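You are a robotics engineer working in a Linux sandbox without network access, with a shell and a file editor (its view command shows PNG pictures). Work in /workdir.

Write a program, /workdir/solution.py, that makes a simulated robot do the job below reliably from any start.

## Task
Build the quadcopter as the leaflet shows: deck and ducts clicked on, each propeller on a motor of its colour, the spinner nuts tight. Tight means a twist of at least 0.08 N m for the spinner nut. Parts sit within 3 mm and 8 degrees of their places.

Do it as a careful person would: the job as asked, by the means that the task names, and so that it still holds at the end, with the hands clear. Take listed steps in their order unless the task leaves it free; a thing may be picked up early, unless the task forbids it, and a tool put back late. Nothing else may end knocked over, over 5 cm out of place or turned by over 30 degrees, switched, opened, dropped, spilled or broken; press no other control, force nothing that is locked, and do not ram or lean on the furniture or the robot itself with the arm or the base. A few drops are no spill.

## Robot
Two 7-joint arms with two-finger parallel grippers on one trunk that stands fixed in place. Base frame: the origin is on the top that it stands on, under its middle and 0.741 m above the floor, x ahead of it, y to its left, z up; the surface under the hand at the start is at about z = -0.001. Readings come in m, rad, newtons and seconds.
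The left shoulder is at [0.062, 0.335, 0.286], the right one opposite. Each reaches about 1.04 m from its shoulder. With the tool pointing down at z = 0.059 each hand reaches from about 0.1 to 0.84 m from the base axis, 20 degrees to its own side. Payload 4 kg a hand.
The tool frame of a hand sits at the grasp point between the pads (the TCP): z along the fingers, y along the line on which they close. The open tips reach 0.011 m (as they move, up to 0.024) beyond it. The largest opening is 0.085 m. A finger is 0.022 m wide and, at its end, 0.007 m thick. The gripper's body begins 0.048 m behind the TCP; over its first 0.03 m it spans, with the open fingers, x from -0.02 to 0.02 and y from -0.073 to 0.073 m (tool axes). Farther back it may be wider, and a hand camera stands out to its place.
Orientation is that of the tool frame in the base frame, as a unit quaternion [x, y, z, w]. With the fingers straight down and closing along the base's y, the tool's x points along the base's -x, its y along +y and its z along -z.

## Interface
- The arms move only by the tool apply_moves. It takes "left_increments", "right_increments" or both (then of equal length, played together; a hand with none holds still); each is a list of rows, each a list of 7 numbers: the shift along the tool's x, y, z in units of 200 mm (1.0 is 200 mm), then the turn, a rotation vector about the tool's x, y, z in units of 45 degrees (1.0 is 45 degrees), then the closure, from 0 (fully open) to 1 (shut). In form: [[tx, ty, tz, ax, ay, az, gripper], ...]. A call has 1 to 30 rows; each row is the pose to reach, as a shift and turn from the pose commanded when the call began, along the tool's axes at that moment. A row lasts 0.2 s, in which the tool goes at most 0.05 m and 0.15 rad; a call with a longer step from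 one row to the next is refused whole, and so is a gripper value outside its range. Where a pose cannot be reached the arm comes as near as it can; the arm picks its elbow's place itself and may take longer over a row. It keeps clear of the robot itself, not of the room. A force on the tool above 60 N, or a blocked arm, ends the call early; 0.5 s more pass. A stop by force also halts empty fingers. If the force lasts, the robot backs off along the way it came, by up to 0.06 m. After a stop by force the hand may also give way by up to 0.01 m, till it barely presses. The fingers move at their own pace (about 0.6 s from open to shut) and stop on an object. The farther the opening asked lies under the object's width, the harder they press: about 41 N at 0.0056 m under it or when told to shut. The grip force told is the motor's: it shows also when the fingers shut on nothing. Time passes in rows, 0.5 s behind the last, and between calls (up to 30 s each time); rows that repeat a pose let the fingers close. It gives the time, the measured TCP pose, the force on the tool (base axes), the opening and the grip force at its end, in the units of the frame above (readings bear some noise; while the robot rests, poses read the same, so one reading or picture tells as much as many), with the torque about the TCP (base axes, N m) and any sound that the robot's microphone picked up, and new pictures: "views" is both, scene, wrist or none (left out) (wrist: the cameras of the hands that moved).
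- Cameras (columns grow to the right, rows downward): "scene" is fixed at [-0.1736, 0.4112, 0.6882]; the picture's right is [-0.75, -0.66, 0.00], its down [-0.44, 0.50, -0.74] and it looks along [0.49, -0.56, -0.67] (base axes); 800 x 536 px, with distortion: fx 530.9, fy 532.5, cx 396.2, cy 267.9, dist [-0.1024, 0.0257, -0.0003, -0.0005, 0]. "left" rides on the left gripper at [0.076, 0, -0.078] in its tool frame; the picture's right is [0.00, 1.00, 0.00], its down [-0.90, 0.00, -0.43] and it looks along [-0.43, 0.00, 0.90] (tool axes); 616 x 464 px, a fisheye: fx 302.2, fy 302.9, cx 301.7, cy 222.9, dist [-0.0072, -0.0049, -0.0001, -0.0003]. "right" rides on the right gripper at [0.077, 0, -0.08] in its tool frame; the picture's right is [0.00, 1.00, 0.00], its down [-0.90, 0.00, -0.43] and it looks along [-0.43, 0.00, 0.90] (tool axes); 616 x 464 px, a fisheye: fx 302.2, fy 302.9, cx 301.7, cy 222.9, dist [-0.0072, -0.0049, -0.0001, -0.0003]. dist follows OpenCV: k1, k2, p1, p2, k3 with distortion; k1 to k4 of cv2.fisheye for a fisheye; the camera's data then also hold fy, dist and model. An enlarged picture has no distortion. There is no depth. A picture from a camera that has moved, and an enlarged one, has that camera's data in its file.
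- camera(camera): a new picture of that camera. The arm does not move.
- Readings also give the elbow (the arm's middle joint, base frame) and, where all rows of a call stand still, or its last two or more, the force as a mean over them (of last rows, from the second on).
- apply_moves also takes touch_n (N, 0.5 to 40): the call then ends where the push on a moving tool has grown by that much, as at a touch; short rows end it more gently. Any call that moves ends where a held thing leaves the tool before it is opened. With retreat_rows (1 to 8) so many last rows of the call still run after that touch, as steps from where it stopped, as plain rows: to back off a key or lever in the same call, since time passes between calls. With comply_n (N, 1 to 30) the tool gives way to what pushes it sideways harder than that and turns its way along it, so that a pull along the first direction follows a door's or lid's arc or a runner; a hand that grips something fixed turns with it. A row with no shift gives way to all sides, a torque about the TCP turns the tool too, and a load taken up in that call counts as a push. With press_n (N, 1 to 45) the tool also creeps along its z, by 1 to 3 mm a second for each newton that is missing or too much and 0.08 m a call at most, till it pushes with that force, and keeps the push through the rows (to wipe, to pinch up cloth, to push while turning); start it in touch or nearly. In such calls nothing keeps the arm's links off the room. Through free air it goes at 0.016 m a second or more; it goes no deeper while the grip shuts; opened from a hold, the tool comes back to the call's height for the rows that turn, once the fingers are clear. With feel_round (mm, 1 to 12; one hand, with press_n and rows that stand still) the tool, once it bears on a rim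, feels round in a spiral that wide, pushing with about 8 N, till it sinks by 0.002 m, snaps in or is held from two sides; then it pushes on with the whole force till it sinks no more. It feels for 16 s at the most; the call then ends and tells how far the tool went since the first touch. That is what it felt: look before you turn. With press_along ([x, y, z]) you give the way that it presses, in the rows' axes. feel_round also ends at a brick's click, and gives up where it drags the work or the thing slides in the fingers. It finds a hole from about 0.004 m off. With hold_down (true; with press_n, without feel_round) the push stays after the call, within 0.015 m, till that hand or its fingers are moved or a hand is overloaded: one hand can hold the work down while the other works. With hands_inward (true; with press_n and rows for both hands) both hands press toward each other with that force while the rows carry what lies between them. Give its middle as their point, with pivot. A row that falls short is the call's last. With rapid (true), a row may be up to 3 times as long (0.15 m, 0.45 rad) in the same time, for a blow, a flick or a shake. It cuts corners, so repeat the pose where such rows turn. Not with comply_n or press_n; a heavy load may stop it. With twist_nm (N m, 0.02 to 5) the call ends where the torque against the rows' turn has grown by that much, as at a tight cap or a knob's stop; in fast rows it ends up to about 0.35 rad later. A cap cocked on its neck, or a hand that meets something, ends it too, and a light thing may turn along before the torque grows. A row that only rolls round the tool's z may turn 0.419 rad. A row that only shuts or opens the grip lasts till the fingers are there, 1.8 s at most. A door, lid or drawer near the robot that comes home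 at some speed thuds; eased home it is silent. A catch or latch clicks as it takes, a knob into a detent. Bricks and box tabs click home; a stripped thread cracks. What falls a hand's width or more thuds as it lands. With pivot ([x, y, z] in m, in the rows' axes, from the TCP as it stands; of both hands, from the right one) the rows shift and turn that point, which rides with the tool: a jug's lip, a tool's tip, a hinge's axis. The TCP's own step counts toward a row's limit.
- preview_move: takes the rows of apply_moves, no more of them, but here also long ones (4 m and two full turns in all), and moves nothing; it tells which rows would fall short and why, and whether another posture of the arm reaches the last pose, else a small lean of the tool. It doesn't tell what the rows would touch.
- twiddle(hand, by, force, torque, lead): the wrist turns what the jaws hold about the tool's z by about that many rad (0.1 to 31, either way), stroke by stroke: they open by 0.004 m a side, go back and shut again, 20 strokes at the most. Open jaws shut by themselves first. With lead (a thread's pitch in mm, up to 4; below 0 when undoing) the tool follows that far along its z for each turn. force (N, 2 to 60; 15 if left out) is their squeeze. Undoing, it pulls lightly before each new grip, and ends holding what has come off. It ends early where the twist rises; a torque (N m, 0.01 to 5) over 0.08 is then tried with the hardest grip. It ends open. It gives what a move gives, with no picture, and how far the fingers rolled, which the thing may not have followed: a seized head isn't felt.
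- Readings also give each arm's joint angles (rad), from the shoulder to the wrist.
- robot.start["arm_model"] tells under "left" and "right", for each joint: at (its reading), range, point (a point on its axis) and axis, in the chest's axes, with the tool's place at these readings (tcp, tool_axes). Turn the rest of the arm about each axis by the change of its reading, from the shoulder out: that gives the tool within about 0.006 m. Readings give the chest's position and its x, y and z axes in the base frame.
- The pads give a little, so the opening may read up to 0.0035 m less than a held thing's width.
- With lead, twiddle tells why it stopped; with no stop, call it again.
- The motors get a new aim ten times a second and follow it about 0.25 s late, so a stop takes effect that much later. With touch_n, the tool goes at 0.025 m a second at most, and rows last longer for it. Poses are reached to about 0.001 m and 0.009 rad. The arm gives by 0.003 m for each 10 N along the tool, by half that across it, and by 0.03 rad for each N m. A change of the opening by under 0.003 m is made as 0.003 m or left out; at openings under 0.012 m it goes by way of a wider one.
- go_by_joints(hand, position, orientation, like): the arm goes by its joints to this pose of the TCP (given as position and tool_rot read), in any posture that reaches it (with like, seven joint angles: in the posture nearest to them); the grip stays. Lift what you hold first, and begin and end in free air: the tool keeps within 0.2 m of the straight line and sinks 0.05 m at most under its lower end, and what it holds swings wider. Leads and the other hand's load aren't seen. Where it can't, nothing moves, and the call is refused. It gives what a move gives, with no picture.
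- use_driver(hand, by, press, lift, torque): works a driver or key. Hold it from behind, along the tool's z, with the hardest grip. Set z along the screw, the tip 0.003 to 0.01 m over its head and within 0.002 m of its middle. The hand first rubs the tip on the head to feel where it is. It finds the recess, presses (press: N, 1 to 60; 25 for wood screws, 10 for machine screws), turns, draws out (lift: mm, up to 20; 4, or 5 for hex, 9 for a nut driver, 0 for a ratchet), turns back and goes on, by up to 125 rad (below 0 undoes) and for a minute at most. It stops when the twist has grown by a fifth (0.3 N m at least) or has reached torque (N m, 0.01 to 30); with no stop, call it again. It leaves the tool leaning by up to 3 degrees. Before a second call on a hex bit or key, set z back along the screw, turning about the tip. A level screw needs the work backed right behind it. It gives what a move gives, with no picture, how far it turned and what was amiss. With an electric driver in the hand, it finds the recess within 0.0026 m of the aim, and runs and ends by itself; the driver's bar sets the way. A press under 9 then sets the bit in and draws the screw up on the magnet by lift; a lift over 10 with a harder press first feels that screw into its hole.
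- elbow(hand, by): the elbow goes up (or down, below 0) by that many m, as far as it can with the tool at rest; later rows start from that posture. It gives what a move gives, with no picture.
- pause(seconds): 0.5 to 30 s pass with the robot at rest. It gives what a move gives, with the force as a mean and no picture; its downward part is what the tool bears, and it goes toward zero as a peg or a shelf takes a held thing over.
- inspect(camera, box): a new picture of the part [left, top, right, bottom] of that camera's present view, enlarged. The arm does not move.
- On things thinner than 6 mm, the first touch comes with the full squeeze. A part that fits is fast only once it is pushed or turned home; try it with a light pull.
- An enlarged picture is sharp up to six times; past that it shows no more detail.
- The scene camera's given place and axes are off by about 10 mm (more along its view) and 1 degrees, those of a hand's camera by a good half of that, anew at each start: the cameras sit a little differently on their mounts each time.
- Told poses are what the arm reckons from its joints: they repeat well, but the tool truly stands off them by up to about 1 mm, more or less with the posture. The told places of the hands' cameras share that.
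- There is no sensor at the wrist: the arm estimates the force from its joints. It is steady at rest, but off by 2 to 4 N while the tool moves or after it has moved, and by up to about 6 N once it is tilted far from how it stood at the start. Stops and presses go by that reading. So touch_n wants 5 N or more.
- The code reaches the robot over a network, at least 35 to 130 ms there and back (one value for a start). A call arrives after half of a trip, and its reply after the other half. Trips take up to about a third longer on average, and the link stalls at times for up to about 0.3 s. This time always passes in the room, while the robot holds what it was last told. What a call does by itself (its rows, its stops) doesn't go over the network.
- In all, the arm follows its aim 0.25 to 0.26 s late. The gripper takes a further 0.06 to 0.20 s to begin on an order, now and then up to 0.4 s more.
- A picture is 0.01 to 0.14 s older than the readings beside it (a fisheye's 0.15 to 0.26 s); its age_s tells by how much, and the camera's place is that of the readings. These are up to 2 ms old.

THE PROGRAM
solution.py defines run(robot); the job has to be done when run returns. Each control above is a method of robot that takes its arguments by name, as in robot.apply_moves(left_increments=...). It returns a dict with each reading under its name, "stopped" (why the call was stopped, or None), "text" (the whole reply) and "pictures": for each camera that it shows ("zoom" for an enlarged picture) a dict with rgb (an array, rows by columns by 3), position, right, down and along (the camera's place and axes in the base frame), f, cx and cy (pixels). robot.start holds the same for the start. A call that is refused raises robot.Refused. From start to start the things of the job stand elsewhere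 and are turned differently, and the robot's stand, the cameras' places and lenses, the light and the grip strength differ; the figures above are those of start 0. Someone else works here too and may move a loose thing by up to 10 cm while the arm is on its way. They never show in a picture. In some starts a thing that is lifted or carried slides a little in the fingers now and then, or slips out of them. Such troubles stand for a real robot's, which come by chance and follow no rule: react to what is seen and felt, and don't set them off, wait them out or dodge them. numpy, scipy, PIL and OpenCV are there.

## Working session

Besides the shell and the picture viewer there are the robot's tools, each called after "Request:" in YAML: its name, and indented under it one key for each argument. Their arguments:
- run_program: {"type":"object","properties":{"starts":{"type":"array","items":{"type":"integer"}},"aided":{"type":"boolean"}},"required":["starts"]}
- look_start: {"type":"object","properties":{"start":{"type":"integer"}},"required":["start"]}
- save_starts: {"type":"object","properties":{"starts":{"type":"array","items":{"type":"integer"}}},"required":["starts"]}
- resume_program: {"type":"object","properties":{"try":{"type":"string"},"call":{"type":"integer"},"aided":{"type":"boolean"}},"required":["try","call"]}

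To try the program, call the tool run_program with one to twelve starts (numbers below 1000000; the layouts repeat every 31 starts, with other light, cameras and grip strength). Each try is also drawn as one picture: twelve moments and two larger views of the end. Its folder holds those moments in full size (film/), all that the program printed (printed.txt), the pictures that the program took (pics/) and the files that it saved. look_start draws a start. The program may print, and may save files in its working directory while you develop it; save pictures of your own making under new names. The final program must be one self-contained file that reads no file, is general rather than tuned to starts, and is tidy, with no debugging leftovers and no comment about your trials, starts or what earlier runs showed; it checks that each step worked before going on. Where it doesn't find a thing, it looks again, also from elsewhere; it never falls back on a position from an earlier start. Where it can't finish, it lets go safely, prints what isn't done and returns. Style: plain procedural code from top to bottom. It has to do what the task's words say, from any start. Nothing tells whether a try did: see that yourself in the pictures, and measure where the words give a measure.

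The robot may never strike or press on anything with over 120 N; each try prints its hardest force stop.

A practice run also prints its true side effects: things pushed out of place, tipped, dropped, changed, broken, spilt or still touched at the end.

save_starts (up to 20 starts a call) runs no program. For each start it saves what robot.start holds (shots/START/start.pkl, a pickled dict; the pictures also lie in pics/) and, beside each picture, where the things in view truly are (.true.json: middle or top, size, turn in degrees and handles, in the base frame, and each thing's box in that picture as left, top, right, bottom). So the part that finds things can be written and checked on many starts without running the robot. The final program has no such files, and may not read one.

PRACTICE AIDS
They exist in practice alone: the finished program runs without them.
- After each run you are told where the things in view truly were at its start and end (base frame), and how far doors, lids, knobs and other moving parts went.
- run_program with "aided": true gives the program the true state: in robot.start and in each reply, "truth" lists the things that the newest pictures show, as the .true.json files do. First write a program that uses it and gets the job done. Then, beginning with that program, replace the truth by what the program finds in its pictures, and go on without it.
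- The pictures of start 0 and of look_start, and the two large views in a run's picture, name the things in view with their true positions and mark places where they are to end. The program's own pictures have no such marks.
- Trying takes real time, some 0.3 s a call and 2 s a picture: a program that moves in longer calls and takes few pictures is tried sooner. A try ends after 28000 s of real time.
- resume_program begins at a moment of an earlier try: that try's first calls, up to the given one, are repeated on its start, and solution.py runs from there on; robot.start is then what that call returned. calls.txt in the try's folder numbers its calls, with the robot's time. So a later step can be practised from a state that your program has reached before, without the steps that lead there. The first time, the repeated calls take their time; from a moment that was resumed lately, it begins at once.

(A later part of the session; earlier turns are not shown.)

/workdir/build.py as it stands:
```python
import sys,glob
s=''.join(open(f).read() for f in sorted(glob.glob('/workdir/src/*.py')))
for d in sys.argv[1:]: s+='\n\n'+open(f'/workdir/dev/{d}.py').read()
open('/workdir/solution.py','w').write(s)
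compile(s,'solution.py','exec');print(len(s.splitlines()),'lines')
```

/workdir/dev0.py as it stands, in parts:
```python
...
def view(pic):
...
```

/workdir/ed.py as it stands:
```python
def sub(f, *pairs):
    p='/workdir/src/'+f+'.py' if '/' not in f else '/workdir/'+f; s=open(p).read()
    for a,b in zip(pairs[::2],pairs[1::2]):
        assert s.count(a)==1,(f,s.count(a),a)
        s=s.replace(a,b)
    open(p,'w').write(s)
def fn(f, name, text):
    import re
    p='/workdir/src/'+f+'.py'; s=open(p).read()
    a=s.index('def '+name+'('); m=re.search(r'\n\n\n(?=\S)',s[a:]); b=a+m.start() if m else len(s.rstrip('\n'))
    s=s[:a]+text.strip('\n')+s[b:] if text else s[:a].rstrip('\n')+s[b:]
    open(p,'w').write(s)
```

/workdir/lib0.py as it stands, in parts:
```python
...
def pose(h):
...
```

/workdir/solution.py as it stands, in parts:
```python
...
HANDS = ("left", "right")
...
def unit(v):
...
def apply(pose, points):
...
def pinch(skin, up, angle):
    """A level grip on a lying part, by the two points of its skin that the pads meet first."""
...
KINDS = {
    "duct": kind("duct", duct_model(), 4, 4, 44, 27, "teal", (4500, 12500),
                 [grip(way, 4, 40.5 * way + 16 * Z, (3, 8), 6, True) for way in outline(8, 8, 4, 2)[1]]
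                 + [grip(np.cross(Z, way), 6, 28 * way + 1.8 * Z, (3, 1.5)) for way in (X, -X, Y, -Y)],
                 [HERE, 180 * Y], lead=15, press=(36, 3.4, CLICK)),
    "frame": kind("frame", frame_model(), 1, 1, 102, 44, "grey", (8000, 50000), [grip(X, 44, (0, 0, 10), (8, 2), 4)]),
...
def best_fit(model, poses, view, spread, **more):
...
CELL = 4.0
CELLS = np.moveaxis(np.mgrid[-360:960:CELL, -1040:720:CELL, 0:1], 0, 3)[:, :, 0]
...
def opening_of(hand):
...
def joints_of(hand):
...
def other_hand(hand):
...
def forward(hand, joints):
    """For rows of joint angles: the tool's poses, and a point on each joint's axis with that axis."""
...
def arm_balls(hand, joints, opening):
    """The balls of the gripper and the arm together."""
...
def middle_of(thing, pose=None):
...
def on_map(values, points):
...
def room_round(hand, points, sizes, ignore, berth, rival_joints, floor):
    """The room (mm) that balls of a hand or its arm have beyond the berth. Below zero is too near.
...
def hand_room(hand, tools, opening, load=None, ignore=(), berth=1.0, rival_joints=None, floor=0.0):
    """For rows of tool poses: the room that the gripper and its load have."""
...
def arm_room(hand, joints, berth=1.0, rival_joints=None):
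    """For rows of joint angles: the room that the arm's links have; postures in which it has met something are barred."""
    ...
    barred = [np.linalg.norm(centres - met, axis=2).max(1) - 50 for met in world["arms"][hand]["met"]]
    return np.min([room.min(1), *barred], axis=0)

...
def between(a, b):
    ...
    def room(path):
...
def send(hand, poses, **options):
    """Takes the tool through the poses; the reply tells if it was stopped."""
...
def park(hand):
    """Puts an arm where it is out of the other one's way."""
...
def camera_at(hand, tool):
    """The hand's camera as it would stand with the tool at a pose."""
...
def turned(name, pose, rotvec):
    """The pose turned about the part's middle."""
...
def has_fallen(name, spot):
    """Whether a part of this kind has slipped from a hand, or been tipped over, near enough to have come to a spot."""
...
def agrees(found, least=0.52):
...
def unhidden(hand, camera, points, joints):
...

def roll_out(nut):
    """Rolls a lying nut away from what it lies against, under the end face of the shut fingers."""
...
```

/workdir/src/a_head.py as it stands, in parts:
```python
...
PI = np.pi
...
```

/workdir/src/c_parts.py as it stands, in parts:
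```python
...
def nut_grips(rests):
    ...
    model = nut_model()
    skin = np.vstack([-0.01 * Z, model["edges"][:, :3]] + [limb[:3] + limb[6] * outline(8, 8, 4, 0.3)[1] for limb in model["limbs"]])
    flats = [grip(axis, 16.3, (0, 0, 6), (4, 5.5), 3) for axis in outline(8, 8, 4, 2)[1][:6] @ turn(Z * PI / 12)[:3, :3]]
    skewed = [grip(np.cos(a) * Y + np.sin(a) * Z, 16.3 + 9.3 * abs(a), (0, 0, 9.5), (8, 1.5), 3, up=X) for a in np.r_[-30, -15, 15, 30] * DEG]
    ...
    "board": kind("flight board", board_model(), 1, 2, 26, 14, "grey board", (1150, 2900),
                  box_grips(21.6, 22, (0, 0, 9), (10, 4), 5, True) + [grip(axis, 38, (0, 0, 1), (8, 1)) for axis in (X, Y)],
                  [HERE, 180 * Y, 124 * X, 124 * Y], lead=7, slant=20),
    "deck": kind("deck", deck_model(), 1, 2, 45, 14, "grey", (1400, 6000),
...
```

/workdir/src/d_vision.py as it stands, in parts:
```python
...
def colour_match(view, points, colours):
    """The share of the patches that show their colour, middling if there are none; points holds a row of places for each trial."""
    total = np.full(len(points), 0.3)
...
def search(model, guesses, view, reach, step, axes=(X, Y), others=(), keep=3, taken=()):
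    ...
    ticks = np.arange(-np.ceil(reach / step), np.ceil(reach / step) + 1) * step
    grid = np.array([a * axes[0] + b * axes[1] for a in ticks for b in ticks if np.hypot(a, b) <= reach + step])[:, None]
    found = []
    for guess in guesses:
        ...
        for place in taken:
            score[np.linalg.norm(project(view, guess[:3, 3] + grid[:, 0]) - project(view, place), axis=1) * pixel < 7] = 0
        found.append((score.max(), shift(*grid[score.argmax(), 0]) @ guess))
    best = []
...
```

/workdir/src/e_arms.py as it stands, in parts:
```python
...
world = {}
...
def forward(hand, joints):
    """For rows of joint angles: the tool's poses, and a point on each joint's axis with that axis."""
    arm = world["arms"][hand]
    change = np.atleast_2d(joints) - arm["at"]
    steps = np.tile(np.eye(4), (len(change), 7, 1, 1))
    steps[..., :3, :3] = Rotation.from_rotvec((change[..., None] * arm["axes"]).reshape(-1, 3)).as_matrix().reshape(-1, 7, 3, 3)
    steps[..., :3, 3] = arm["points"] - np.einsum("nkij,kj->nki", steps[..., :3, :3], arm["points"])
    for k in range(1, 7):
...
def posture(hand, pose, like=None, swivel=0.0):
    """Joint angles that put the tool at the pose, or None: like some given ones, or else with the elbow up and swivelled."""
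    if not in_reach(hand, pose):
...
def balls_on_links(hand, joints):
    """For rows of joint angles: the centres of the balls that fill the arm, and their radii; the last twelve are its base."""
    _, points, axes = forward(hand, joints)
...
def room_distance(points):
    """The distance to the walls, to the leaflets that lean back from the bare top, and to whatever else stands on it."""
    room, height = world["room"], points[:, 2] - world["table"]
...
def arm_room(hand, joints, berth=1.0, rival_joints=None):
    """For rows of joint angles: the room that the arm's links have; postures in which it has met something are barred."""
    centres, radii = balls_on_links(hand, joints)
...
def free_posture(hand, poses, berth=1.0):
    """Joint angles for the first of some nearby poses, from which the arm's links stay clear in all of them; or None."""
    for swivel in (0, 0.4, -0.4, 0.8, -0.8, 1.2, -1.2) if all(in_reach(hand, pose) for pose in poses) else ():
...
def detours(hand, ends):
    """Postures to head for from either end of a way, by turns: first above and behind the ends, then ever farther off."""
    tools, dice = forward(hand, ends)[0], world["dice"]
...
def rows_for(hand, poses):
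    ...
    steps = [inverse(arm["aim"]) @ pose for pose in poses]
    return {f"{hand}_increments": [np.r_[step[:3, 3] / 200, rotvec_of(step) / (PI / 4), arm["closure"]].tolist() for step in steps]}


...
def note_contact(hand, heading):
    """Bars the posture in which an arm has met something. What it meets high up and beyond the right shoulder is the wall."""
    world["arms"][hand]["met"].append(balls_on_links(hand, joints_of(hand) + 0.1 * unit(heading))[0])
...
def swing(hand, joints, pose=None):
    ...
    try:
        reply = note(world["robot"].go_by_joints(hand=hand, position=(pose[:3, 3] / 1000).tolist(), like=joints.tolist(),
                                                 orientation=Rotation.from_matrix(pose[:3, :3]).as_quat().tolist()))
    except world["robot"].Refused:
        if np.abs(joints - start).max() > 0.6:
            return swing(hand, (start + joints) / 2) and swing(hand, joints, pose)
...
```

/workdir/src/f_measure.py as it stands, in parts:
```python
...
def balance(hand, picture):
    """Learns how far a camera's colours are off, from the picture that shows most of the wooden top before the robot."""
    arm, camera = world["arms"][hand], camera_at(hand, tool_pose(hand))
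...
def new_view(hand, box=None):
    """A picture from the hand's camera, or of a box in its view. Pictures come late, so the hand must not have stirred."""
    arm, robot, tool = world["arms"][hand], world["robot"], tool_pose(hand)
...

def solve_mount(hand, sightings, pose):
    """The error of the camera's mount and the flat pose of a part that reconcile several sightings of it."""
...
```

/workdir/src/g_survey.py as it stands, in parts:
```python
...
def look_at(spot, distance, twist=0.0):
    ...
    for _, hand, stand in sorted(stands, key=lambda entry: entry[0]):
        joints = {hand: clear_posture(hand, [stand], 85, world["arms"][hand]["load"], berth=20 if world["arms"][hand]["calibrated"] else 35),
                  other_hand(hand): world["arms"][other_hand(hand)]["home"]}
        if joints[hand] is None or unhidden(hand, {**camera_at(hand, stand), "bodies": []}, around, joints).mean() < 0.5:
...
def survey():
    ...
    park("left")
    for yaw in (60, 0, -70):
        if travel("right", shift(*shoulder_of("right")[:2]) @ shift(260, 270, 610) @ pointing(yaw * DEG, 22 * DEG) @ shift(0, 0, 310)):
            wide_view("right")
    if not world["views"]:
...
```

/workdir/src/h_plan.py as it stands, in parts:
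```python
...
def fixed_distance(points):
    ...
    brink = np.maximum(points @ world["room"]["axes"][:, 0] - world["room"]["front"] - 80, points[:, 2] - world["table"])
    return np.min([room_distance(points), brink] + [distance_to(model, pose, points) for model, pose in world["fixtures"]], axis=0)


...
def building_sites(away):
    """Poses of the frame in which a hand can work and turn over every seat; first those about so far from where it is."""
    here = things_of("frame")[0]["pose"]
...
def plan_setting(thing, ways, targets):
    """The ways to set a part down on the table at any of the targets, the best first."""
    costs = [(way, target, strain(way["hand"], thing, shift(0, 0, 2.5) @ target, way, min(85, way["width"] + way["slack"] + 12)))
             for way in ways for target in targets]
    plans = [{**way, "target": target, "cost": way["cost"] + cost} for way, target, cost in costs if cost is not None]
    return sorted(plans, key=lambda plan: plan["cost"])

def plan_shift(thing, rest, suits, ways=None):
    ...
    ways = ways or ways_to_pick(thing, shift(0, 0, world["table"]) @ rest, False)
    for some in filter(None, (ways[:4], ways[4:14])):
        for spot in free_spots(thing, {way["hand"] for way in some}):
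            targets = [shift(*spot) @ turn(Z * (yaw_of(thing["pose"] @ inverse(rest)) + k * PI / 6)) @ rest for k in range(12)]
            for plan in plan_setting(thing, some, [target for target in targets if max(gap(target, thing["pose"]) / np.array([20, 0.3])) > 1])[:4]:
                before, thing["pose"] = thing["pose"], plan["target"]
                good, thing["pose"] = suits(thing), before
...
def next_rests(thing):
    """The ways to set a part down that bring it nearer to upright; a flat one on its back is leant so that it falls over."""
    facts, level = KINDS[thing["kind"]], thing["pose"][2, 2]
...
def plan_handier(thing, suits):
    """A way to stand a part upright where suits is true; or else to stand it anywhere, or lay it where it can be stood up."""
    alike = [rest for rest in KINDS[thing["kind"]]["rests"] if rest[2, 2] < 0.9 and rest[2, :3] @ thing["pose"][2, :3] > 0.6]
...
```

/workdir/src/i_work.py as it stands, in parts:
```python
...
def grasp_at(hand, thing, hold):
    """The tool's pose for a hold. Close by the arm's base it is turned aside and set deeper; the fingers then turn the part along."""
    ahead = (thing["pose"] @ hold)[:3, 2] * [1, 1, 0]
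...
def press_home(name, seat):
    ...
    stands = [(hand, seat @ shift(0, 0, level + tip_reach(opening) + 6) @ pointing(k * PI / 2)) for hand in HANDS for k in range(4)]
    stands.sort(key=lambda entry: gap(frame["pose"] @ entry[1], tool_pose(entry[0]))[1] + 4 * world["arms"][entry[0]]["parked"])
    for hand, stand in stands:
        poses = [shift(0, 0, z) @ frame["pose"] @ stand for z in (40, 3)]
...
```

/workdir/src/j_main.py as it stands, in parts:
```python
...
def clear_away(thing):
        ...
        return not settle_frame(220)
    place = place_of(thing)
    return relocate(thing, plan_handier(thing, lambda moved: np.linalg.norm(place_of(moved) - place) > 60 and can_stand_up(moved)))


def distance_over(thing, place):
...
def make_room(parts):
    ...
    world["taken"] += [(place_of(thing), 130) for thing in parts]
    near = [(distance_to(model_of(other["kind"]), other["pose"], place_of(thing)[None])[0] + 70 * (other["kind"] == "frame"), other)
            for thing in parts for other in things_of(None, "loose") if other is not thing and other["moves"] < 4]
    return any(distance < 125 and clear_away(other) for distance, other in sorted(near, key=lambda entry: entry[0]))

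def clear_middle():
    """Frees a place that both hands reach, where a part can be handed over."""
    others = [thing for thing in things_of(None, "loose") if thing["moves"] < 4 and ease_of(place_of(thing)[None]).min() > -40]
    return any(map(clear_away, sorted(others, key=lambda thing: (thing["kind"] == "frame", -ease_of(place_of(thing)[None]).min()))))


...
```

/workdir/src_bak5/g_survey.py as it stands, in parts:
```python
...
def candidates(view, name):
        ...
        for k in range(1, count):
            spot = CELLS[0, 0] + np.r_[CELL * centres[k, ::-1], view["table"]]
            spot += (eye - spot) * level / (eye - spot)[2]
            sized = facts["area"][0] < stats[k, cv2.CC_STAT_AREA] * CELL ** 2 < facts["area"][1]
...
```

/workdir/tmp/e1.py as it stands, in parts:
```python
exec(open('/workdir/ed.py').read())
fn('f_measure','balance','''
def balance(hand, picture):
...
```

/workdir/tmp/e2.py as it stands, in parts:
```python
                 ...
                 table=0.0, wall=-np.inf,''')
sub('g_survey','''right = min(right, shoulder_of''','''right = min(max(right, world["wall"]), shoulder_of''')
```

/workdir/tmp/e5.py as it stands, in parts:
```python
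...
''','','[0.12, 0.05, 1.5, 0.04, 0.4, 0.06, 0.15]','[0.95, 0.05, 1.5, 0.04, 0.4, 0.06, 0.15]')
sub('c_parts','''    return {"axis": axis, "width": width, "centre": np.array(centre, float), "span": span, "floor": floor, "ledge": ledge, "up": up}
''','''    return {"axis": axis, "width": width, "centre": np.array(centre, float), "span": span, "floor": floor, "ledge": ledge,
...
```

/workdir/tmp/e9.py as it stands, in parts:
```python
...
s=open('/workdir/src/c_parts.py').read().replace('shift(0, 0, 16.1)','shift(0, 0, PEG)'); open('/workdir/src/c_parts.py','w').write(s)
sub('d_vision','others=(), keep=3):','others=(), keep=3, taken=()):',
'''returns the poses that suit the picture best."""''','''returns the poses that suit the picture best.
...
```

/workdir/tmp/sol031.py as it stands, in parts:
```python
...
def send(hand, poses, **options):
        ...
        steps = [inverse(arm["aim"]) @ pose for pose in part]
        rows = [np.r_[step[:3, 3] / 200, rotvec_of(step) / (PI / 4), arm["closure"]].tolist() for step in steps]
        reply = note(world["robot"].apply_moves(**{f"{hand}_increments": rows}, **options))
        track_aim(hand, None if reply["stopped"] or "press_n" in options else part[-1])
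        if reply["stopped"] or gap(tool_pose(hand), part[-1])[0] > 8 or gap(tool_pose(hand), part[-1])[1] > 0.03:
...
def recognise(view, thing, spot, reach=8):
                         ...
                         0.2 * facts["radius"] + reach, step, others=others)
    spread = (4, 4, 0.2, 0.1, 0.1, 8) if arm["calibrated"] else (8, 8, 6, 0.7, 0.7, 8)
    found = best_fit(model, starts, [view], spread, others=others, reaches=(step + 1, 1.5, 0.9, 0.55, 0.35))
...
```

```bash
cd /workdir && python3 - <<'E'
exec(open('ed.py').read())
sub('c_parts',
'''    skin = np.vstack([-0.01 * Z, model["edges"][:, :3]] + [limb[:3] + limb[6] * outline(8, 8, 4, 0.3)[1] for limb in model["limbs"]])
''','''    rings = [limb[:3] + limb[6] * outline(8, 8, 4, 0.3)[1] for limb in model["limbs"]]
    skin = np.vstack([-0.01 * Z, model["edges"][:, :3], *rings])
''',
'''5, True) + [grip(axis, 38, (0, 0, 1), (8, 1)) for axis in (X, Y)],''','''5, True)
                  + [grip(axis, 38, (0, 0, 1), (8, 1)) for axis in (X, Y)],''')
sub('d_vision',
'''    """The share of the patches that show their colour, middling if there are none; points holds a row of places for each trial."""''',
'''    """For rows of places of the patches: the share of them that show their colour, middling if there are none."""''',
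'''    grid = np.array([a * axes[0] + b * axes[1] for a in ticks for b in ticks if np.hypot(a, b) <= reach + step])[:, None]
''','''    grid = np.array([[a * axes[0] + b * axes[1]] for a in ticks for b in ticks if np.hypot(a, b) <= reach + step])
''',
'''            score[np.linalg.norm(project(view, guess[:3, 3] + grid[:, 0]) - project(view, place), axis=1) * pixel < 7] = 0
''','''            apart = np.linalg.norm(project(view, guess[:3, 3] + grid[:, 0]) - project(view, place), axis=1)
            score[apart * pixel < 7] = 0
''')
sub('e_arms',
'''    steps[..., :3, :3] = Rotation.from_rotvec((change[..., None] * arm["axes"]).reshape(-1, 3)).as_matrix().reshape(-1, 7, 3, 3)
''','''    turns = Rotation.from_rotvec((change[..., None] * arm["axes"]).reshape(-1, 3))
    steps[..., :3, :3] = turns.as_matrix().reshape(-1, 7, 3, 3)
''',
'''"""Joint angles that put the tool at the pose, or None: like some given ones, or else with the elbow up and swivelled."""''',
'''"""Joint angles that put the tool at the pose, or None: like given ones, or with the elbow up and swivelled."""''',
'''"""For rows of joint angles: the centres of the balls that fill the arm, and their radii; the last twelve are its base."""''',
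'''"""For rows of joint angles: centres and radii of the balls that fill the arm; the last twelve are its base."""''',
'''"""The distance to the walls, to the leaflets that lean back from the bare top, and to whatever else stands on it."""''',
'''"""The distance to the walls, to the leaflets that lean back from the bare top, and to unknown things on it."""''',
'''"""For rows of joint angles: the room that the arm's links have; postures in which it has met something are barred."""''',
'''"""For rows of joint angles: the room that the arm's links have; postures in which it was stopped are barred."""''',
'''"""Joint angles for the first of some nearby poses, from which the arm's links stay clear in all of them; or None."""''',
'''"""Joint angles for the first of some nearby poses, from which the links stay clear in all of them; or None."""''',
'''"""Postures to head for from either end of a way, by turns: first above and behind the ends, then ever farther off."""''',
'''"""Postures to head for from either end of a way, by turns: above and behind the ends, then ever farther off."""''',
'''    return {f"{hand}_increments": [np.r_[step[:3, 3] / 200, rotvec_of(step) / (PI / 4), arm["closure"]].tolist() for step in steps]}
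''','''    rows = [np.r_[step[:3, 3] / 200, rotvec_of(step) / (PI / 4), arm["closure"]].tolist() for step in steps]
    return {f"{hand}_increments": rows}
''',
'''"""Bars the posture in which an arm has met something. What it meets high up and beyond the right shoulder is the wall."""''',
'''"""Bars the posture in which an arm has met something. High up and beyond the right shoulder, it is the wall."""''',
'''        reply = note(world["robot"].go_by_joints(hand=hand, position=(pose[:3, 3] / 1000).tolist(), like=joints.tolist(),
                                                 orientation=Rotation.from_matrix(pose[:3, :3]).as_quat().tolist()))
''','''        reply = note(world["robot"].go_by_joints(hand=hand, position=(pose[:3, 3] / 1000).tolist(),
                                                 orientation=Rotation.from_matrix(pose[:3, :3]).as_quat().tolist(),
                                                 like=joints.tolist()))
''')
sub('f_measure',
'''"""Learns how far a camera's colours are off, from the picture that shows most of the wooden top before the robot."""''',
'''"""Learns how far a camera's colours are off, from the picture that shows most of the wooden top."""''',
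'''"""A picture from the hand's camera, or of a box in its view. Pictures come late, so the hand must not have stirred."""''',
'''"""A picture from the hand's camera, or of a box in its view. Pictures come late, so the hand has to be still."""''',
'def solve_mount(hand, sightings, pose)','def solve_mount(sightings, pose)','solve_mount(hand, sightings, pose)','solve_mount(sightings, pose)')
sub('g_survey',
'''        joints = {hand: clear_posture(hand, [stand], 85, world["arms"][hand]["load"], berth=20 if world["arms"][hand]["calibrated"] else 35),
''','''        arm = world["arms"][hand]
        joints = {hand: clear_posture(hand, [stand], 85, arm["load"], berth=20 if arm["calibrated"] else 35),
''',
'''    for yaw in (60, 0, -70):
        if travel("right", shift(*shoulder_of("right")[:2]) @ shift(260, 270, 610) @ pointing(yaw * DEG, 22 * DEG) @ shift(0, 0, 310)):
''','''    wrist = shift(*shoulder_of("right")[:2]) @ shift(260, 270, 610)
    for yaw in (60, 0, -70):
        if travel("right", wrist @ pointing(yaw * DEG, 22 * DEG) @ shift(0, 0, 310)):
''')
sub('h_plan',
'''    return np.min([room_distance(points), brink] + [distance_to(model, pose, points) for model, pose in world["fixtures"]], axis=0)
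''','''    fixtures = [distance_to(model, pose, points) for model, pose in world["fixtures"]]
    return np.min([room_distance(points), brink, *fixtures], axis=0)
''',
'''"""Poses of the frame in which a hand can work and turn over every seat; first those about so far from where it is."""''',
'''"""Poses of the frame in which a hand has room over every seat; first those about so far from where it is."""''',
'''    costs = [(way, target, strain(way["hand"], thing, shift(0, 0, 2.5) @ target, way, min(85, way["width"] + way["slack"] + 12)))
             for way in ways for target in targets]
    plans = [{**way, "target": target, "cost": way["cost"] + cost} for way, target, cost in costs if cost is not None]
''','''    plans = []
    for way, target in itertools.product(ways, targets):
        cost = strain(way["hand"], thing, shift(0, 0, 2.5) @ target, way, min(85, way["width"] + way["slack"] + 12))
        if cost is not None:
            plans.append({**way, "target": target, "cost": way["cost"] + cost})
''',
'''    for some in filter(None, (ways[:4], ways[4:14])):
''','''    yaw = yaw_of(thing["pose"] @ inverse(rest))
    for some in filter(None, (ways[:4], ways[4:14])):
''',
'''turn(Z * (yaw_of(thing["pose"] @ inverse(rest)) + k * PI / 6))''','''turn(Z * (yaw + k * PI / 6))''',
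'''            for plan in plan_setting(thing, some, [target for target in targets if max(gap(target, thing["pose"]) / np.array([20, 0.3])) > 1])[:4]:
''','''            targets = [target for target in targets if max(gap(target, thing["pose"]) / np.array([20, 0.3])) > 1]
            for plan in plan_setting(thing, some, targets)[:4]:
''',
'''"""The ways to set a part down that bring it nearer to upright; a flat one on its back is leant so that it falls over."""''',
'''"""The ways to set a part down that bring it nearer to upright; a flat one on its back is leant to tip over."""''',
'''"""A way to stand a part upright where suits is true; or else to stand it anywhere, or lay it where it can be stood up."""''',
'''"""A way to stand a part up where suits is true; or else anywhere, or to lay it where it can be stood up."""''')
sub('i_work',
'''"""The tool's pose for a hold. Close by the arm's base it is turned aside and set deeper; the fingers then turn the part along."""''',
'''"""The tool's pose for a hold. By the arm's base it is turned aside and set deeper; the part then turns along."""''',
'''    stands.sort(key=lambda entry: gap(frame["pose"] @ entry[1], tool_pose(entry[0]))[1] + 4 * world["arms"][entry[0]]["parked"])
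''','''    stands.sort(key=lambda entry: (world["arms"][entry[0]]["parked"],
                                   gap(frame["pose"] @ entry[1], tool_pose(entry[0]))[1]))
''')
sub('j_main',
'''    place = place_of(thing)
    return relocate(thing, plan_handier(thing, lambda moved: np.linalg.norm(place_of(moved) - place) > 60 and can_stand_up(moved)))
''','''    place = place_of(thing)
    plan = plan_handier(thing, lambda moved: np.linalg.norm(place_of(moved) - place) > 60 and can_stand_up(moved))
    return relocate(thing, plan)
''',
'''    near = [(distance_to(model_of(other["kind"]), other["pose"], place_of(thing)[None])[0] + 70 * (other["kind"] == "frame"), other)
            for thing in parts for other in things_of(None, "loose") if other is not thing and other["moves"] < 4]
''','''    near = []
    for thing, other in itertools.product(parts, things_of(None, "loose")):
        if other is not thing and other["moves"] < 4:
            distance = distance_to(model_of(other["kind"]), other["pose"], place_of(thing)[None])[0]
            near.append((distance + 70 * (other["kind"] == "frame"), other))
''',
'''    others = [thing for thing in things_of(None, "loose") if thing["moves"] < 4 and ease_of(place_of(thing)[None]).min() > -40]
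    return any(map(clear_away, sorted(others, key=lambda thing: (thing["kind"] == "frame", -ease_of(place_of(thing)[None]).min()))))
''','''    others = [(ease_of(place_of(thing)[None]).min(), thing) for thing in things_of(None, "loose") if thing["moves"] < 4]
    others.sort(key=lambda entry: (entry[1]["kind"] == "frame", -entry[0]))
    return any(ease > -40 and clear_away(thing) for ease, thing in others)
''')
E
cp -r src tmp/src_prewrap; python3 wrap.py 5 -w; diff -r tmp/src_prewrap src | grep '^>' | cut -c3- | head -230
```

```text
6
    return [{**main, "axis": apply(turn(Z * a), main["axis"]),
             "slack": main["width"] * (np.cos(a) - 1) + length * abs(np.sin(a))}
5
            weights = (clear / (1 + ((offsets - rows @ motion) / (softness * scale)) ** 2) ** 2
                       / (0.12 + 0.25 * scale) ** 2)
6
    world["things"] = [{"kind": name, "pose": None, "state": "lost", "faint": False, "snapped": False, "failures": [],
                        "moves": 0, "rolls": 0}
6
    spots = grip["centre"] + (shares[:, None, None] * grip["span"][0] * across
                              + shares[:, None] * grip["span"][1] * upward).reshape(-1, 3)
6
    best = np.argmax(cover - 0.01 * np.abs((tips - grip["centre"]) @ edge - offset)
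                     + 0.002 * np.minimum(depth.min(1), 3))
7
        floors = [(way @ source[:3, :3],
                   level - way @ source[:3, 3] + abs(way @ source[:3, :3] @ grip["axis"]) * (grip["width"] / 2 + 11))
6
                found.append({"tool": tool, "width": grip["width"], "slack": grip["slack"],
                              "cost": cost + 3 * grip["slack"] ** 0.3})
5
    return sorted(poses, key=lambda pose: len(in_the_way("frame", pose)) + abs(gap(pose, here)[0] - away) / 150
                  + gap(pose, here)[1])
        add_prism(model, at @ turn(Z * np.arctan2(32 * j, 50 * i)) @ shift(-35), 50, 14.8, 0, 9, 12,
                  fillet=1.0, pitch=5)
    return {"axis": axis, "width": width, "centre": np.array(centre, float), "span": span, "floor": floor,
            "ledge": ledge,
    return [{**main, "axis": apply(turn(Z * a), main["axis"]),
             "slack": main["width"] * (np.cos(a) - 1) + length * abs(np.sin(a))}
    flats = [grip(axis, 16.3, (0, 0, 6), (4, 5.5), 3)
             for axis in outline(8, 8, 4, 2)[1][:6] @ turn(Z * PI / 12)[:3, :3]]
    skewed = [grip(np.cos(a) * Y + np.sin(a) * Z, 16.3 + 9.3 * abs(a), (0, 0, 9.5), (8, 1.5), 3, up=X)
              for a in np.r_[-30, -15, 15, 30] * DEG]
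    return flats + skewed + [pinch(skin, turn(rest * DEG)[2, :3], angle * DEG) for rest in rests
                             for angle in range(40, 141, 10)]
def kind(title, model, count, symmetry, radius, height, colours, area, grips, rests=(HERE,), lead=0.0, slant=0,
         proud=0.0, press=None):
             "colours": colours.split(), "area": area, "grips": grips, "lead": lead, "slant": slant, "proud": proud,
             "press": press}
            weights = (clear / (1 + ((offsets - rows @ motion) / (softness * scale)) ** 2) ** 2
                       / (0.12 + 0.25 * scale) ** 2)
    world.update(robot=robot, readings={}, arms={}, views=[], fixtures=[], room=None, taken=[], falls=[],
                 slot=None, leeway=0,
    world["things"] = [{"kind": name, "pose": None, "state": "lost", "faint": False, "snapped": False, "failures": [],
                        "moves": 0, "rolls": 0}
            "at": np.array(told["at"]), "range": np.array(told["range"]), "tool": tool_pose(hand),
                               "aim": tool_pose(hand), "samples": 1,
            "points": apply(chest, 1000 * np.array(told["point"])),
                               "axes": unit(np.array(told["axis"]) @ chest[:3, :3].T),
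    arm = [sense * np.arctan2(wrist[1], wrist[0]), lean, 0,
           np.arccos((span ** 2 - 421 ** 2 - 314 ** 2) / (2 * 421 * 314))]
    rolls, pitch = -sense * np.arctan2([rest[1, 2], rest[2, 1]],
                                       [rest[0, 2], -rest[2, 0]]), np.arccos(np.clip(rest[2, 2], -1, 1))
        if (np.abs(np.clip(joints, *limits) - joints).max() <= (0 if like is None else 0.025)
            and np.linalg.norm(error) < 0.01):
        balls += [(0, side * 45, -77, 15), (0, side * (half / 2 + 10), -58, 20), (0, side * 23, -85, 22),
                  (57, side * 30, -155, 22)]
        nearest = np.minimum(nearest,
                             np.hypot(np.maximum(side, 0), np.maximum(dz, 0)) + np.minimum(np.maximum(side, dz), 0))
    leaning = on_map(room["leaflets"], points + ahead[:, None] * room["axes"][:, 0]) * (1.25
                                                                                        if world["leeway"] else 1) - 1
    for thing in things_of(None, "loose") + things_of(None, "seated") * all(skipped["kind"] != "frame"
                                                                            for skipped in ignore):
            near = (np.linalg.norm(points - middle_of(thing), axis=1) < KINDS[thing["kind"]]["radius"]
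                    + sizes + berth + 30)
                room[near] = np.minimum(room[near],
                                        distance_to(KINDS[thing["kind"]]["model"], thing["pose"], points[near]) - berth)
    theirs, radii = arm_balls(rival, world["arms"][rival]["home"] if rival_joints is None else rival_joints,
                              opening_of(rival))
    base = np.minimum(np.hypot(np.hypot(*offsets.T[:2]), np.maximum(offsets[:, 2], 0)) - 49,
                      np.linalg.norm(offsets, axis=1) - 80)
    room = room_round(hand, centres[:, :-12].reshape(-1, 3), sizes, (), berth, rival_joints,
                      0).reshape(len(centres), -1)
    ends, rival, opening, load = [joints_of(hand),
                                  goal], joints_of(other_hand(hand)), opening_of(hand), world["arms"][hand]["load"]
        return np.c_[hand_room(hand, tools, opening, load, (), 10, rival), arm_room(hand, path, 10, rival),
                     height], tools[:, :3, 3]
        least = tight - [1.5, 3, 10] + np.maximum(cdist(places, end_places)[..., None] - [150, 150, 0],
                                                  0) * [0.06, 0.06, 0.7]
    if (np.linalg.norm(places - np.linspace(places[0], places[-1], 9), axis=1).max() > 140
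        or places[:, 2].min() < places[::8, 2].min() - 30):
        return (not send(hand, [*forward(hand, between(start, joints))[0], pose])["stopped"]
                and gap(tool_pose(hand), pose)[0] < 2)
    return {**arm["lens"], "pose": tool @ arm["mount"] @ arm["error"],
            "bodies": [(gripper_model(opening_of(hand)), tool)]}
    u, v = (int(value)
            for value in np.clip((pixels.min(0) + pixels.max(0)) / 2, half, [columns - half, 0.86 * rows - half]))
    return [thing
            for thing in world["things"] if name in (None, thing["kind"]) and (not states or thing["state"] in states)]
            model = {**model,
                     "solids": model["solids"] + [(solid[0] @ inverse(at), *solid[1:]) for solid in part["solids"]]}
            if other is not thing and other["state"] != "lost"
            and (thing["kind"], other["state"]) != ("frame", "seated")
    return any(fallen == name and np.linalg.norm((place - spot)[:2]) < (2000 if name == "nut" else 500)
               for fallen, place in world["falls"])
        start = shift(*dice.normal(0, 7) * ray + dice.normal(0, 1, 3)) @ turned(name, best["pose"],
                                                                                dice.normal(0, 0.12, 3))
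    stands = [shift(*middle) @ pointing(bearing + yaw * DEG, tilt * DEG) @ shift(-aside, 0, -height)
              for yaw, tilt, aside, height in
    view.update(pixels=project(view, cells).astype(np.float32), seen=seen,
                explained=view.get("explained", False) & seen,
    safe = sum(view["weight"] * (grown(view["bare"] | view["explained"], -6 - view["doubt"]) - 0.5)
               for view in views) > 0
            spot, area = CELLS[0, 0] + np.r_[CELL * centres[k, ::-1],
                                             view["table"]], stats[k, cv2.CC_STAT_AREA] * CELL ** 2
    tilted = [(turn(way * tilt * DEG), z) for way in ways
              for tilt, z in ((18, 0), (18, 14), (18, 30), (36, 0), (36, 16), (54, 3))]
            guesses += [shift(*centre) @ turn(Z * yaw) @ shift(*-middle) @ rest
                        for yaw in np.arange(0, period, 1.8 * step / facts["radius"])]
    spread = ((8, 8, 8, 12, 12, 8) if askew else (4, 4, 0.2, 0.1, 0.1, 8)
              if arm["calibrated"] else (8, 8, 6, 0.7, 0.7, 8))
    found = best_fit(model, starts, view, spread, others=others,
                     reaches=(step + 1,) * (1 + 2 * askew) + (1.5, 0.9, 0.55, 0.35))
    expected = any(twin["pose"] is not None and np.linalg.norm(middle_of(twin) - spot) < 10
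                   for twin in things_of(name, "lost"))
    if (not agrees(found, 0.55 + 0.1 * askew + (0.5 if expected else 1.2) / facts["radius"])
        or found["colours"] < 0.35 + 0.2 * askew):
        if (joints[hand] is None
            or unhidden(hand, {**camera_at(hand, stand), "bodies": []}, around, joints).mean() < 0.5):
        spots = [room["axes"] @ [depth, room["right"] + 110 + 220 * k, world["table"]] for k in range(4)
                 for depth in depths[::(-1) ** k]]
    spots = grip["centre"] + (shares[:, None, None] * grip["span"][0] * across
                              + shares[:, None] * grip["span"][1] * upward).reshape(-1, 3)
    cover = (np.interp(margin.min(1), (-0.5, 1.3, 5.5), (0, 0.9, 1))
             if grip["pinch"] else np.clip(margin / 2 + 0.25, 0, 1).mean(1))
    best = np.argmax(cover - 0.01 * np.abs((tips - grip["centre"]) @ edge - offset)
                     + 0.002 * np.minimum(depth.min(1), 3))
        floors = [(way @ source[:3, :3],
                   level - way @ source[:3, 3] + abs(way @ source[:3, :3] @ grip["axis"]) * (grip["width"] / 2 + 11))
            cost = (sum(leans) / 20 + 6 * (1 - cover) + 10 * under + 0.12 * (grip["width"] - facts["grips"][0]["width"])
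                    + abs(offset))
                found.append({"tool": tool, "width": grip["width"], "slack": grip["slack"],
                              "cost": cost + 3 * grip["slack"] ** 0.3})
    if joints is None or hand_room(hand, [poses[0] @ shift(0, 0, -back) for back in range(3, 40, 3)], opening,
                                   ignore=[thing]).min() < 0:
    return (np.abs(joints) @ [0, 0, 2, 0, 0.5, 0, 0.3] + 1.5 * max(0.0, abs(joints[3] - 1.6) - 0.6)
            + 5 * max(0.0, 0.4 - abs(joints[5])))
    brink = np.maximum(points @ world["room"]["axes"][:, 0] - world["room"]["front"] - 80,
                       points[:, 2] - world["table"])
        points = apply(thing["pose"], KINDS[thing["kind"]]["model"]["edges"][::3, :3]) * [1, 1,
                                                                                          0] + (pose[2, 3] + 10) * Z
        if (thing["kind"] != "frame"
            and room < (finger_room if thing["kind"] == "nut" and name in ("frame", "duct") else 3)):
    poses = [here] + [shift(*spot) @ turn(Z * (yaw_of(here) + k * PI / 8)) for spot in table_spots(5, 60)
                      for k in range(-4, 4)]
    poses = sorted((pose for pose, room in zip(poses, spare) if room > least),
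                   key=lambda pose: abs(gap(pose, here)[0] - away))[:400]
    return sorted(poses, key=lambda pose: len(in_the_way("frame", pose)) + abs(gap(pose, here)[0] - away) / 150
                  + gap(pose, here)[1])
    merit = np.minimum(room, 45) + 0.2 * np.clip(ease, -40,
                                                 100).sum(0) + 0.2 * np.minimum(fixed_distance(spots + 110 * Z), 130)
        halfway = [shift(0, 0, z) @ lying(facts, turn(way * lean * DEG)) for lean in (51, 61) for z in (12, 24)
                   for way in (X, -X, Y, -Y)]
    alike = [rest
             for rest in KINDS[thing["kind"]]["rests"] if rest[2, 2] < 0.9 and rest[2, :3] @ thing["pose"][2, :3] > 0.6]
    grasps = [shift(*0.2 * abs(a) * ahead) @ turned(thing["kind"], thing["pose"], Z * a * DEG) @ hold
              for a in (0, -7, 7, -14, 14)]
    arm.update(load=(thing, shift(*(inverse(tool_pose(hand)) @ grasp)[:3, 3] * [1, 0, 1]) @ inverse(hold)),
               aslant=plan["slack"] > 0,
        if (world["arms"][hand]["calibrated"] and clear_posture(hand, poses, 0, ignore=[nut]) is not None
            and park(other_hand(hand))):
        start, end = (corner @ shift(70, aside, 136) @ pointing(yaw * DEG, tilt * DEG) @ shift(0, 0, -7)
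                      for aside in (-24, SLIDE - 13.5))
                send(hand, [arm["aim"]] * 2, press_n=force, feel_round=force / 6,
                     press_along=(-arm["aim"][2, :3]).tolist())
    stands = [(hand, seat @ shift(0, 0, level + tip_reach(opening) + 6) @ pointing(k * PI / 2)) for hand in HANDS
              for k in range(4)]
        if (world["arms"][hand]["calibrated"] and clear_posture(hand, poses, opening) is not None
            and park(other_hand(hand))):
            rest = min(KINDS[thing["kind"]]["rests"],
                       key=lambda rest: angle_between(rest[2, :3], thing["source"][2, :3]) + rest[2, 3] / 99)
    spread = ((0.3, 0.3, 2, 0.3, 0.3, 5)
              if thing["kind"] == "nut" else (1, 1, 1 if KINDS[thing["kind"]]["press"] else 0.1, 2, 2, 5))
    fallen = [thing
              for thing in things_of(name, "lost") if thing["pose"] is not None and has_fallen(name, place_of(thing))]
```

```bash
cd /workdir && cat > tmp/fix.py <<'E'
import re
def rs(f,*pairs):
    p='/workdir/src/'+f+'.py'; s=open(p).read()
    for a,b in zip(pairs[::2],pairs[1::2]):
        first,last=a.split('...~') if '...~' in a else (a,'')
        assert s.count(first)==1,(f,s.count(first),first)
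        i=s.index(first); j=s.index(last,i+len(first))+len(last)
        s=s[:i]+b+s[j:]
    open(p,'w').write(s)
rs('c_parts',
'"ledge": ledge,\n...~"up": up','"ledge": ledge, "up": up',
'    return flats + skewed + [pinch(...~141, 10)]','''    ends = [pinch(skin, turn(rest * DEG)[2, :3], angle * DEG) for rest in rests for angle in range(40, 141, 10)]
    return flats + skewed + ends''')
rs('e_arms',
'slot=None, leeway=0,\n...~default_rng(0))','''slot=None, leeway=0, table=0.0, wall=-np.inf, snapped=False, foreign=np.False_,
                 dice=np.random.default_rng(0))''',
'            "at": np.array(told["at"])...~chest[:3, :3].T),','''            "at": np.array(told["at"]), "range": np.array(told["range"]),
            "points": apply(chest, 1000 * np.array(told["point"])),
            "axes": unit(np.array(told["axis"]) @ chest[:3, :3].T),
            "tool": tool_pose(hand), "aim": tool_pose(hand), "samples": 1,''',
'    rolls, pitch = -sense...~-1, 1))','''    rolls = -sense * np.arctan2([rest[1, 2], rest[2, 1]], [rest[0, 2], -rest[2, 0]])
    pitch = np.arccos(np.clip(rest[2, 2], -1, 1))''',
'        if (np.abs(np.clip(joints, *limits) - joints).max() <=...~< 0.01):','''        beyond = np.abs(np.clip(joints, *limits) - joints).max()
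        if beyond <= (0 if like is None else 0.025) and np.linalg.norm(error) < 0.01:''',
'        nearest = np.minimum(nearest,\n...~dz), 0))','''        outside = np.hypot(np.maximum(side, 0), np.maximum(dz, 0))
        nearest = np.minimum(nearest, outside + np.minimum(np.maximum(side, dz), 0))''',
'    leaning = on_map(...~else 1) - 1','''    share = 1.25 if world["leeway"] else 1
    leaning = share * on_map(room["leaflets"], points + ahead[:, None] * room["axes"][:, 0]) - 1''',
'    for thing in things_of(None, "loose") + things_of(None, "seated") * all(...~opening_of(rival))','''    seated = [] if any(skipped["kind"] == "frame" for skipped in ignore) else things_of(None, "seated")
    for thing in things_of(None, "loose") + seated:
        if not any(thing is skipped for skipped in ignore):
            facts = KINDS[thing["kind"]]
            near = np.linalg.norm(points - middle_of(thing), axis=1) < facts["radius"] + sizes + berth + 30
            if near.any():
                room[near] = np.minimum(room[near], distance_to(facts["model"], thing["pose"], points[near]) - berth)
    rival = other_hand(hand)
    rival_joints = world["arms"][rival]["home"] if rival_joints is None else rival_joints
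    theirs, radii = arm_balls(rival, rival_joints, opening_of(rival))''',
'    room = room_round(hand, centres[:, :-12]...~len(centres), -1)','''    room = room_round(hand, centres[:, :-12].reshape(-1, 3), sizes, (), berth, rival_joints, 0)''',
'np.min([room.min(1), *barred]','np.min([room.reshape(len(centres), -1).min(1), *barred]',
'    ends, rival, opening, load = [...~["load"]','''    ends, rival = [joints_of(hand), goal], joints_of(other_hand(hand))
    opening, load = opening_of(hand), world["arms"][hand]["load"]''',
'        return np.c_[hand_room(hand, tools...~tools[:, :3, 3]','''        spare = np.c_[hand_room(hand, tools, opening, load, (), 10, rival), arm_room(hand, path, 10, rival), height]
        return spare, tools[:, :3, 3]''',
'        least = tight - [1.5...~0.7]','''        afield = np.maximum(cdist(places, end_places)[..., None] - [150, 150, 0], 0)
        least = tight - [1.5, 3, 10] + afield * [0.06, 0.06, 0.7]''',
'    if (np.linalg.norm(places - np.linspace(...~- 30):','''    stray = np.linalg.norm(places - np.linspace(places[0], places[-1], 9), axis=1).max()
    if stray > 140 or places[:, 2].min() < places[::8, 2].min() - 30:''',
'        return (not send(hand, [*forward(...~< 2)','''        reply = send(hand, [*forward(hand, between(start, joints))[0], pose])
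        return not reply["stopped"] and gap(tool_pose(hand), pose)[0] < 2''')
rs('f_measure',
'    u, v = (int(value)\n...~half]))','''    middle = (pixels.min(0) + pixels.max(0)) / 2
    u, v = (int(value) for value in np.clip(middle, half, [columns - half, 0.86 * rows - half]))''',
'    return [thing\n...~in states)]','''    return [thing for thing in world["things"]
            if name in (None, thing["kind"]) and (not states or thing["state"] in states)]''',
'            model = {**model,\n...~part["solids"]]}','''            solids = [(solid[0] @ inverse(at), *solid[1:]) for solid in part["solids"]]
            model = {**model, "solids": model["solids"] + solids}''',
'        start = shift(*dice.normal(0, 7) * ray...~0.12, 3))','''        aside = dice.normal(0, 7) * ray + dice.normal(0, 1, 3)
        start = shift(*aside) @ turned(name, best["pose"], dice.normal(0, 0.12, 3))''',
'    stands = [shift(*middle) @ pointing(bearing...~(0, -18, 0, 85))]','''    sides = ((0, 0, 30, 190), (115, 0, 0, 75), (0, 0, 0, 75), (-115, 0, 0, 75),
             (-90, -18, 0, 85), (-90, 25, 0, 85), (0, 25, 0, 85), (0, -18, 0, 85))
    stands = [shift(*middle) @ pointing(bearing + yaw * DEG, tilt * DEG) @ shift(-aside, 0, -height)
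              for yaw, tilt, aside, height in sides]''')
rs('g_survey',
'            spot, area = CELLS[0, 0]...~CELL ** 2','''            spot = CELLS[0, 0] + np.r_[CELL * centres[k, ::-1], view["table"]]
            area = stats[k, cv2.CC_STAT_AREA] * CELL ** 2''',
'    spread = ((8, 8, 8, 12, 12, 8) if askew...~0.7, 8))','''    spread = (4, 4, 0.2, 0.1, 0.1, 8) if arm["calibrated"] else (8, 8, 6, 0.7, 0.7, 8)''',
'    found = best_fit(model, starts, view, spread, others=others,\n','    found = best_fit(model, starts, view, (8, 8, 8, 12, 12, 8) if askew else spread, others=others,\n',
'    if (not agrees(found, 0.55...~0.2 * askew):','''    least = 0.55 + 0.1 * askew + (0.5 if expected else 1.2) / facts["radius"]
    if not agrees(found, least) or found["colours"] < 0.35 + 0.2 * askew:''',
'        if (joints[hand] is None\n...~< 0.5):','''        camera = {**camera_at(hand, stand), "bodies": []}
        if joints[hand] is None or unhidden(hand, camera, around, joints).mean() < 0.5:''',
' world["table"]] for k in range(4)\n                 for depth',' world["table"]]\n                 for k in range(4) for depth')
rs('h_plan',
'    cover = (np.interp(...~mean(1))','''    if grip["pinch"]:
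        cover = np.interp(margin.min(1), (-0.5, 1.3, 5.5), (0, 0.9, 1))
    else:
        cover = np.clip(margin / 2 + 0.25, 0, 1).mean(1)''',
'            cost = (sum(leans) / 20...~abs(offset))','''            wider = grip["width"] - facts["grips"][0]["width"]
            cost = sum(leans) / 20 + 6 * (1 - cover) + 10 * under + 0.12 * wider + abs(offset)''',
'    if joints is None or hand_room(hand, [poses[0]...~< 0:','''    way_in = [poses[0] @ shift(0, 0, -back) for back in range(3, 40, 3)]
    if joints is None or hand_room(hand, way_in, opening, ignore=[thing]).min() < 0:''',
'        points = apply(thing["pose"], KINDS[thing["kind"]]["model"]["edges"][::3, :3]) *...~10) * Z','''        points = apply(thing["pose"], KINDS[thing["kind"]]["model"]["edges"][::3, :3])
        points[:, 2] = pose[2, 3] + 10''',
'        if (thing["kind"] != "frame"\n...~else 3)):','''        least = finger_room if thing["kind"] == "nut" and name in ("frame", "duct") else 3
        if thing["kind"] != "frame" and room < least:''',
'k * PI / 8)) for spot in table_spots(5, 60)\n                      for k','k * PI / 8))\n                      for spot in table_spots(5, 60) for k',
'    return sorted(poses, key=lambda pose: len(in_the_way(...~here)[1])','''    costs = [len(in_the_way("frame", pose)) + abs(gap(pose, here)[0] - away) / 150 + gap(pose, here)[1]
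             for pose in poses]
    return [poses[k] for k in np.argsort(costs, kind="stable")]''',
'    merit = np.minimum(room, 45)...~130)','''    headroom = np.minimum(fixed_distance(spots + 110 * Z), 130)
    merit = np.minimum(room, 45) + 0.2 * np.clip(ease, -40, 100).sum(0) + 0.2 * headroom''',
' for lean in (51, 61) for z in (12, 24)\n                   for way','\n                   for lean in (51, 61) for z in (12, 24) for way',
'    alike = [rest\n...~> 0.6]','''    alike = [rest for rest in KINDS[thing["kind"]]["rests"]
             if rest[2, 2] < 0.9 and rest[2, :3] @ thing["pose"][2, :3] > 0.6]''')
rs('i_work',
'    arm.update(load=(thing, shift(...~> 0,','''    held = shift(*(inverse(tool_pose(hand)) @ grasp)[:3, 3] * [1, 0, 1]) @ inverse(hold)
    arm.update(load=(thing, held), aslant=plan["slack"] > 0,''',
'        if (world["arms"][hand]["calibrated"] and clear_posture(hand, poses, 0, ignore=[nut])...~(hand))):','        if can_work(hand, poses, 0, [nut]):',
'        if (world["arms"][hand]["calibrated"] and clear_posture(hand, poses, opening)...~(hand))):','        if can_work(hand, poses, opening):',
'def roll_out(nut):','''def can_work(hand, poses, opening, ignore=()):
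    """Whether an empty hand can pass through some poses; if so, the other arm makes way."""
    clear = world["arms"][hand]["calibrated"] and clear_posture(hand, poses, opening, ignore=ignore) is not None
    return clear and park(other_hand(hand))


def roll_out(nut):''',
'k * PI / 2)) for hand in HANDS\n              for k','k * PI / 2))\n              for hand in HANDS for k')
rs('j_main',
'    spread = ((0.3, 0.3, 2...~2, 2, 5))','''    sink = 1 if KINDS[thing["kind"]]["press"] else 0.1
    spread = (0.3, 0.3, 2, 0.3, 0.3, 5) if thing["kind"] == "nut" else (1, 1, sink, 2, 2, 5)''',
'    fallen = [thing\n...~place_of(thing))]','''    fallen = [thing for thing in things_of(name, "lost")
              if thing["pose"] is not None and has_fallen(name, place_of(thing))]''')
E
cp -r src tmp/src_wrapped; python3 tmp/fix.py && python3 build.py && awk '{ if (length($0) > 120) print NR": "$0 }' solution.py; cat tmp/dry2.txt
```

```text
2524 lines
_start59   ok  cpu 73 robot 1465 wall 3 lee:19 lee:16 nut moves 6
start104   ok  cpu 102 robot 1675 wall 3 r:fram.l r:boar.r r:deck.r s:SLIDE lee:23 lee:16 nut moves 8
_start63   ok  cpu 105 robot 1603 wall 5 r:boar.l s:SLIDE lee:16 lee:16 nut moves 7
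_start65   ok  cpu 88 robot 1512 wall 4 r:fram.r r:deck.l s:SLIDE lee:19 lee:16 nut moves 5
_start70   ok  cpu 85 robot 1488 wall 5 s:SLIDE lee:19 lee:16 nut moves 5
_start69   ok  cpu 114 robot 1630 wall 1 r:fram.r r:boar.r r:deck.r r:duct.l s:SLIDE lee:23 lee:16 nut moves 6
start112   ok  cpu 97 robot 1555 wall 3 r:fram.l r:boar.r lee:23 lee:16 nut moves 6
_start98   ok  cpu 118 robot 1575 wall 3 r:fram.l !travel r:came.r! !travel r:came.r! !travel r:came.r! lee:28 r:came~r lee:19 r:deck.r nut moves 6
start113   ok  cpu 87 robot 1554 wall 3 r:deck.l lee:23 lee:16 nut moves 6
start135   ok  cpu 106 robot 1669 wall 4 r:fram.l r:boar.r r:deck.r s:SLIDE lee:23 lee:16 nut moves 8
```

```bash
cd /workdir && grep -h "REFUSED" runs/0[34]*/log.txt | awk '{print $2,$3,$4,$5,$6,$7,$8,$9,$10}' | sort | uniq -c | sort -rn | head; grep -l Traceback runs/0[34]*/log.txt; python3 tmp/fins2.py; sleep 420; cat tmp/dry2.txt | tail -n +11
```

```text
    142 go_by_joints it found no way there; nothing moved [
      3 go_by_joints it found no way there; nothing moved [-0.22
      2 go_by_joints it found no way there; nothing moved [1.04
      2 go_by_joints it found no way there; nothing moved [0.87
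      2 go_by_joints it found no way there; nothing moved [0.57
      2 go_by_joints it found no way there; nothing moved [-1.84
      2 go_by_joints it found no way there; nothing moved [-1.35
      2 go_by_joints it found no way there; nothing moved [-1.33
      2 go_by_joints it found no way there; nothing moved [-1.27
      2 go_by_joints it found no way there; nothing moved [-0.93
runs/040_start21/log.txt
True [ 594.85 -347.16   -7.85] yaw 94.6 tilt 1.7 3.497328519821167
_start78   ok  cpu 101 robot 1580 wall 3 r:fram.l r:came~r r:deck~r lee:19 lee:16 nut moves 6
_start80   ok  cpu 88 robot 1537 wall 4 r:fram.l s:SLIDE lee:19 lee:16 nut moves 6
_start79   ok  cpu 291 robot 1747 wall 3 r:duct.l r:fram.r r:batt.r lee:30 r:duct.r lee:4 r:deck.r lee:37 s:SLIDE lee:16 lee:16 lee:16 nut moves 7
tart1009   ok  cpu 127 robot 1648 wall 3 r:duct.l r:fram.r r:deck.r s:SLIDE lee:16 lee:16 lee:16 nut moves 7
tart1040   ok  cpu 123 robot 1616 wall 3 r:fram.r r:duct.l r:duct.l r:duct.l s:SLIDE lee:16 lee:16 nut moves 6
tart1071   ok  cpu 121 robot 1681 wall 4 r:boar.r r:fram.r r:duct.r r:duct.r r:duct.r s:SLIDE lee:16 lee:16 nut moves 7
```

```bash
cd /workdir && sleep 400; cat tmp/dry2.txt | tail -n +17; python3 build.py; grep -c "_D\[" solution.py
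```

```text
tart1091   ok  cpu 87 robot 1552 wall 3 r:fram.l r:boar.l r:deck.r r:batt.r nut moves 5
start118   ok  cpu 120 robot 1831 wall 3 r:boar.r r:batt.r r:fram.r r:duct.r r:duct.r r:duct.r !travel r:nut.r! nut moves 8
_start53   ok  cpu 92 robot 1562 wall 3 r:fram.l nut moves 8
_start54   ok  cpu 79 robot 1535 wall 3 r:deck~r lee:16 lee:16 nut moves 5
_start55   ok  cpu 94 robot 1588 wall 5 r:boar~r r:deck.l nut moves 6
_start57   ok  cpu 79 robot 1502 wall 4 r:fram.l nut moves 6
_start58   ok  cpu 73 robot 1445 wall 14  nut moves 6
_start90   ok  cpu 70 robot 1463 wall 3 lee:19 lee:16 nut moves 6
_start91   ok  cpu 74 robot 1568 wall 7 r:came.r r:boar.r r:deck.r nut moves 5
2524 lines
0
```

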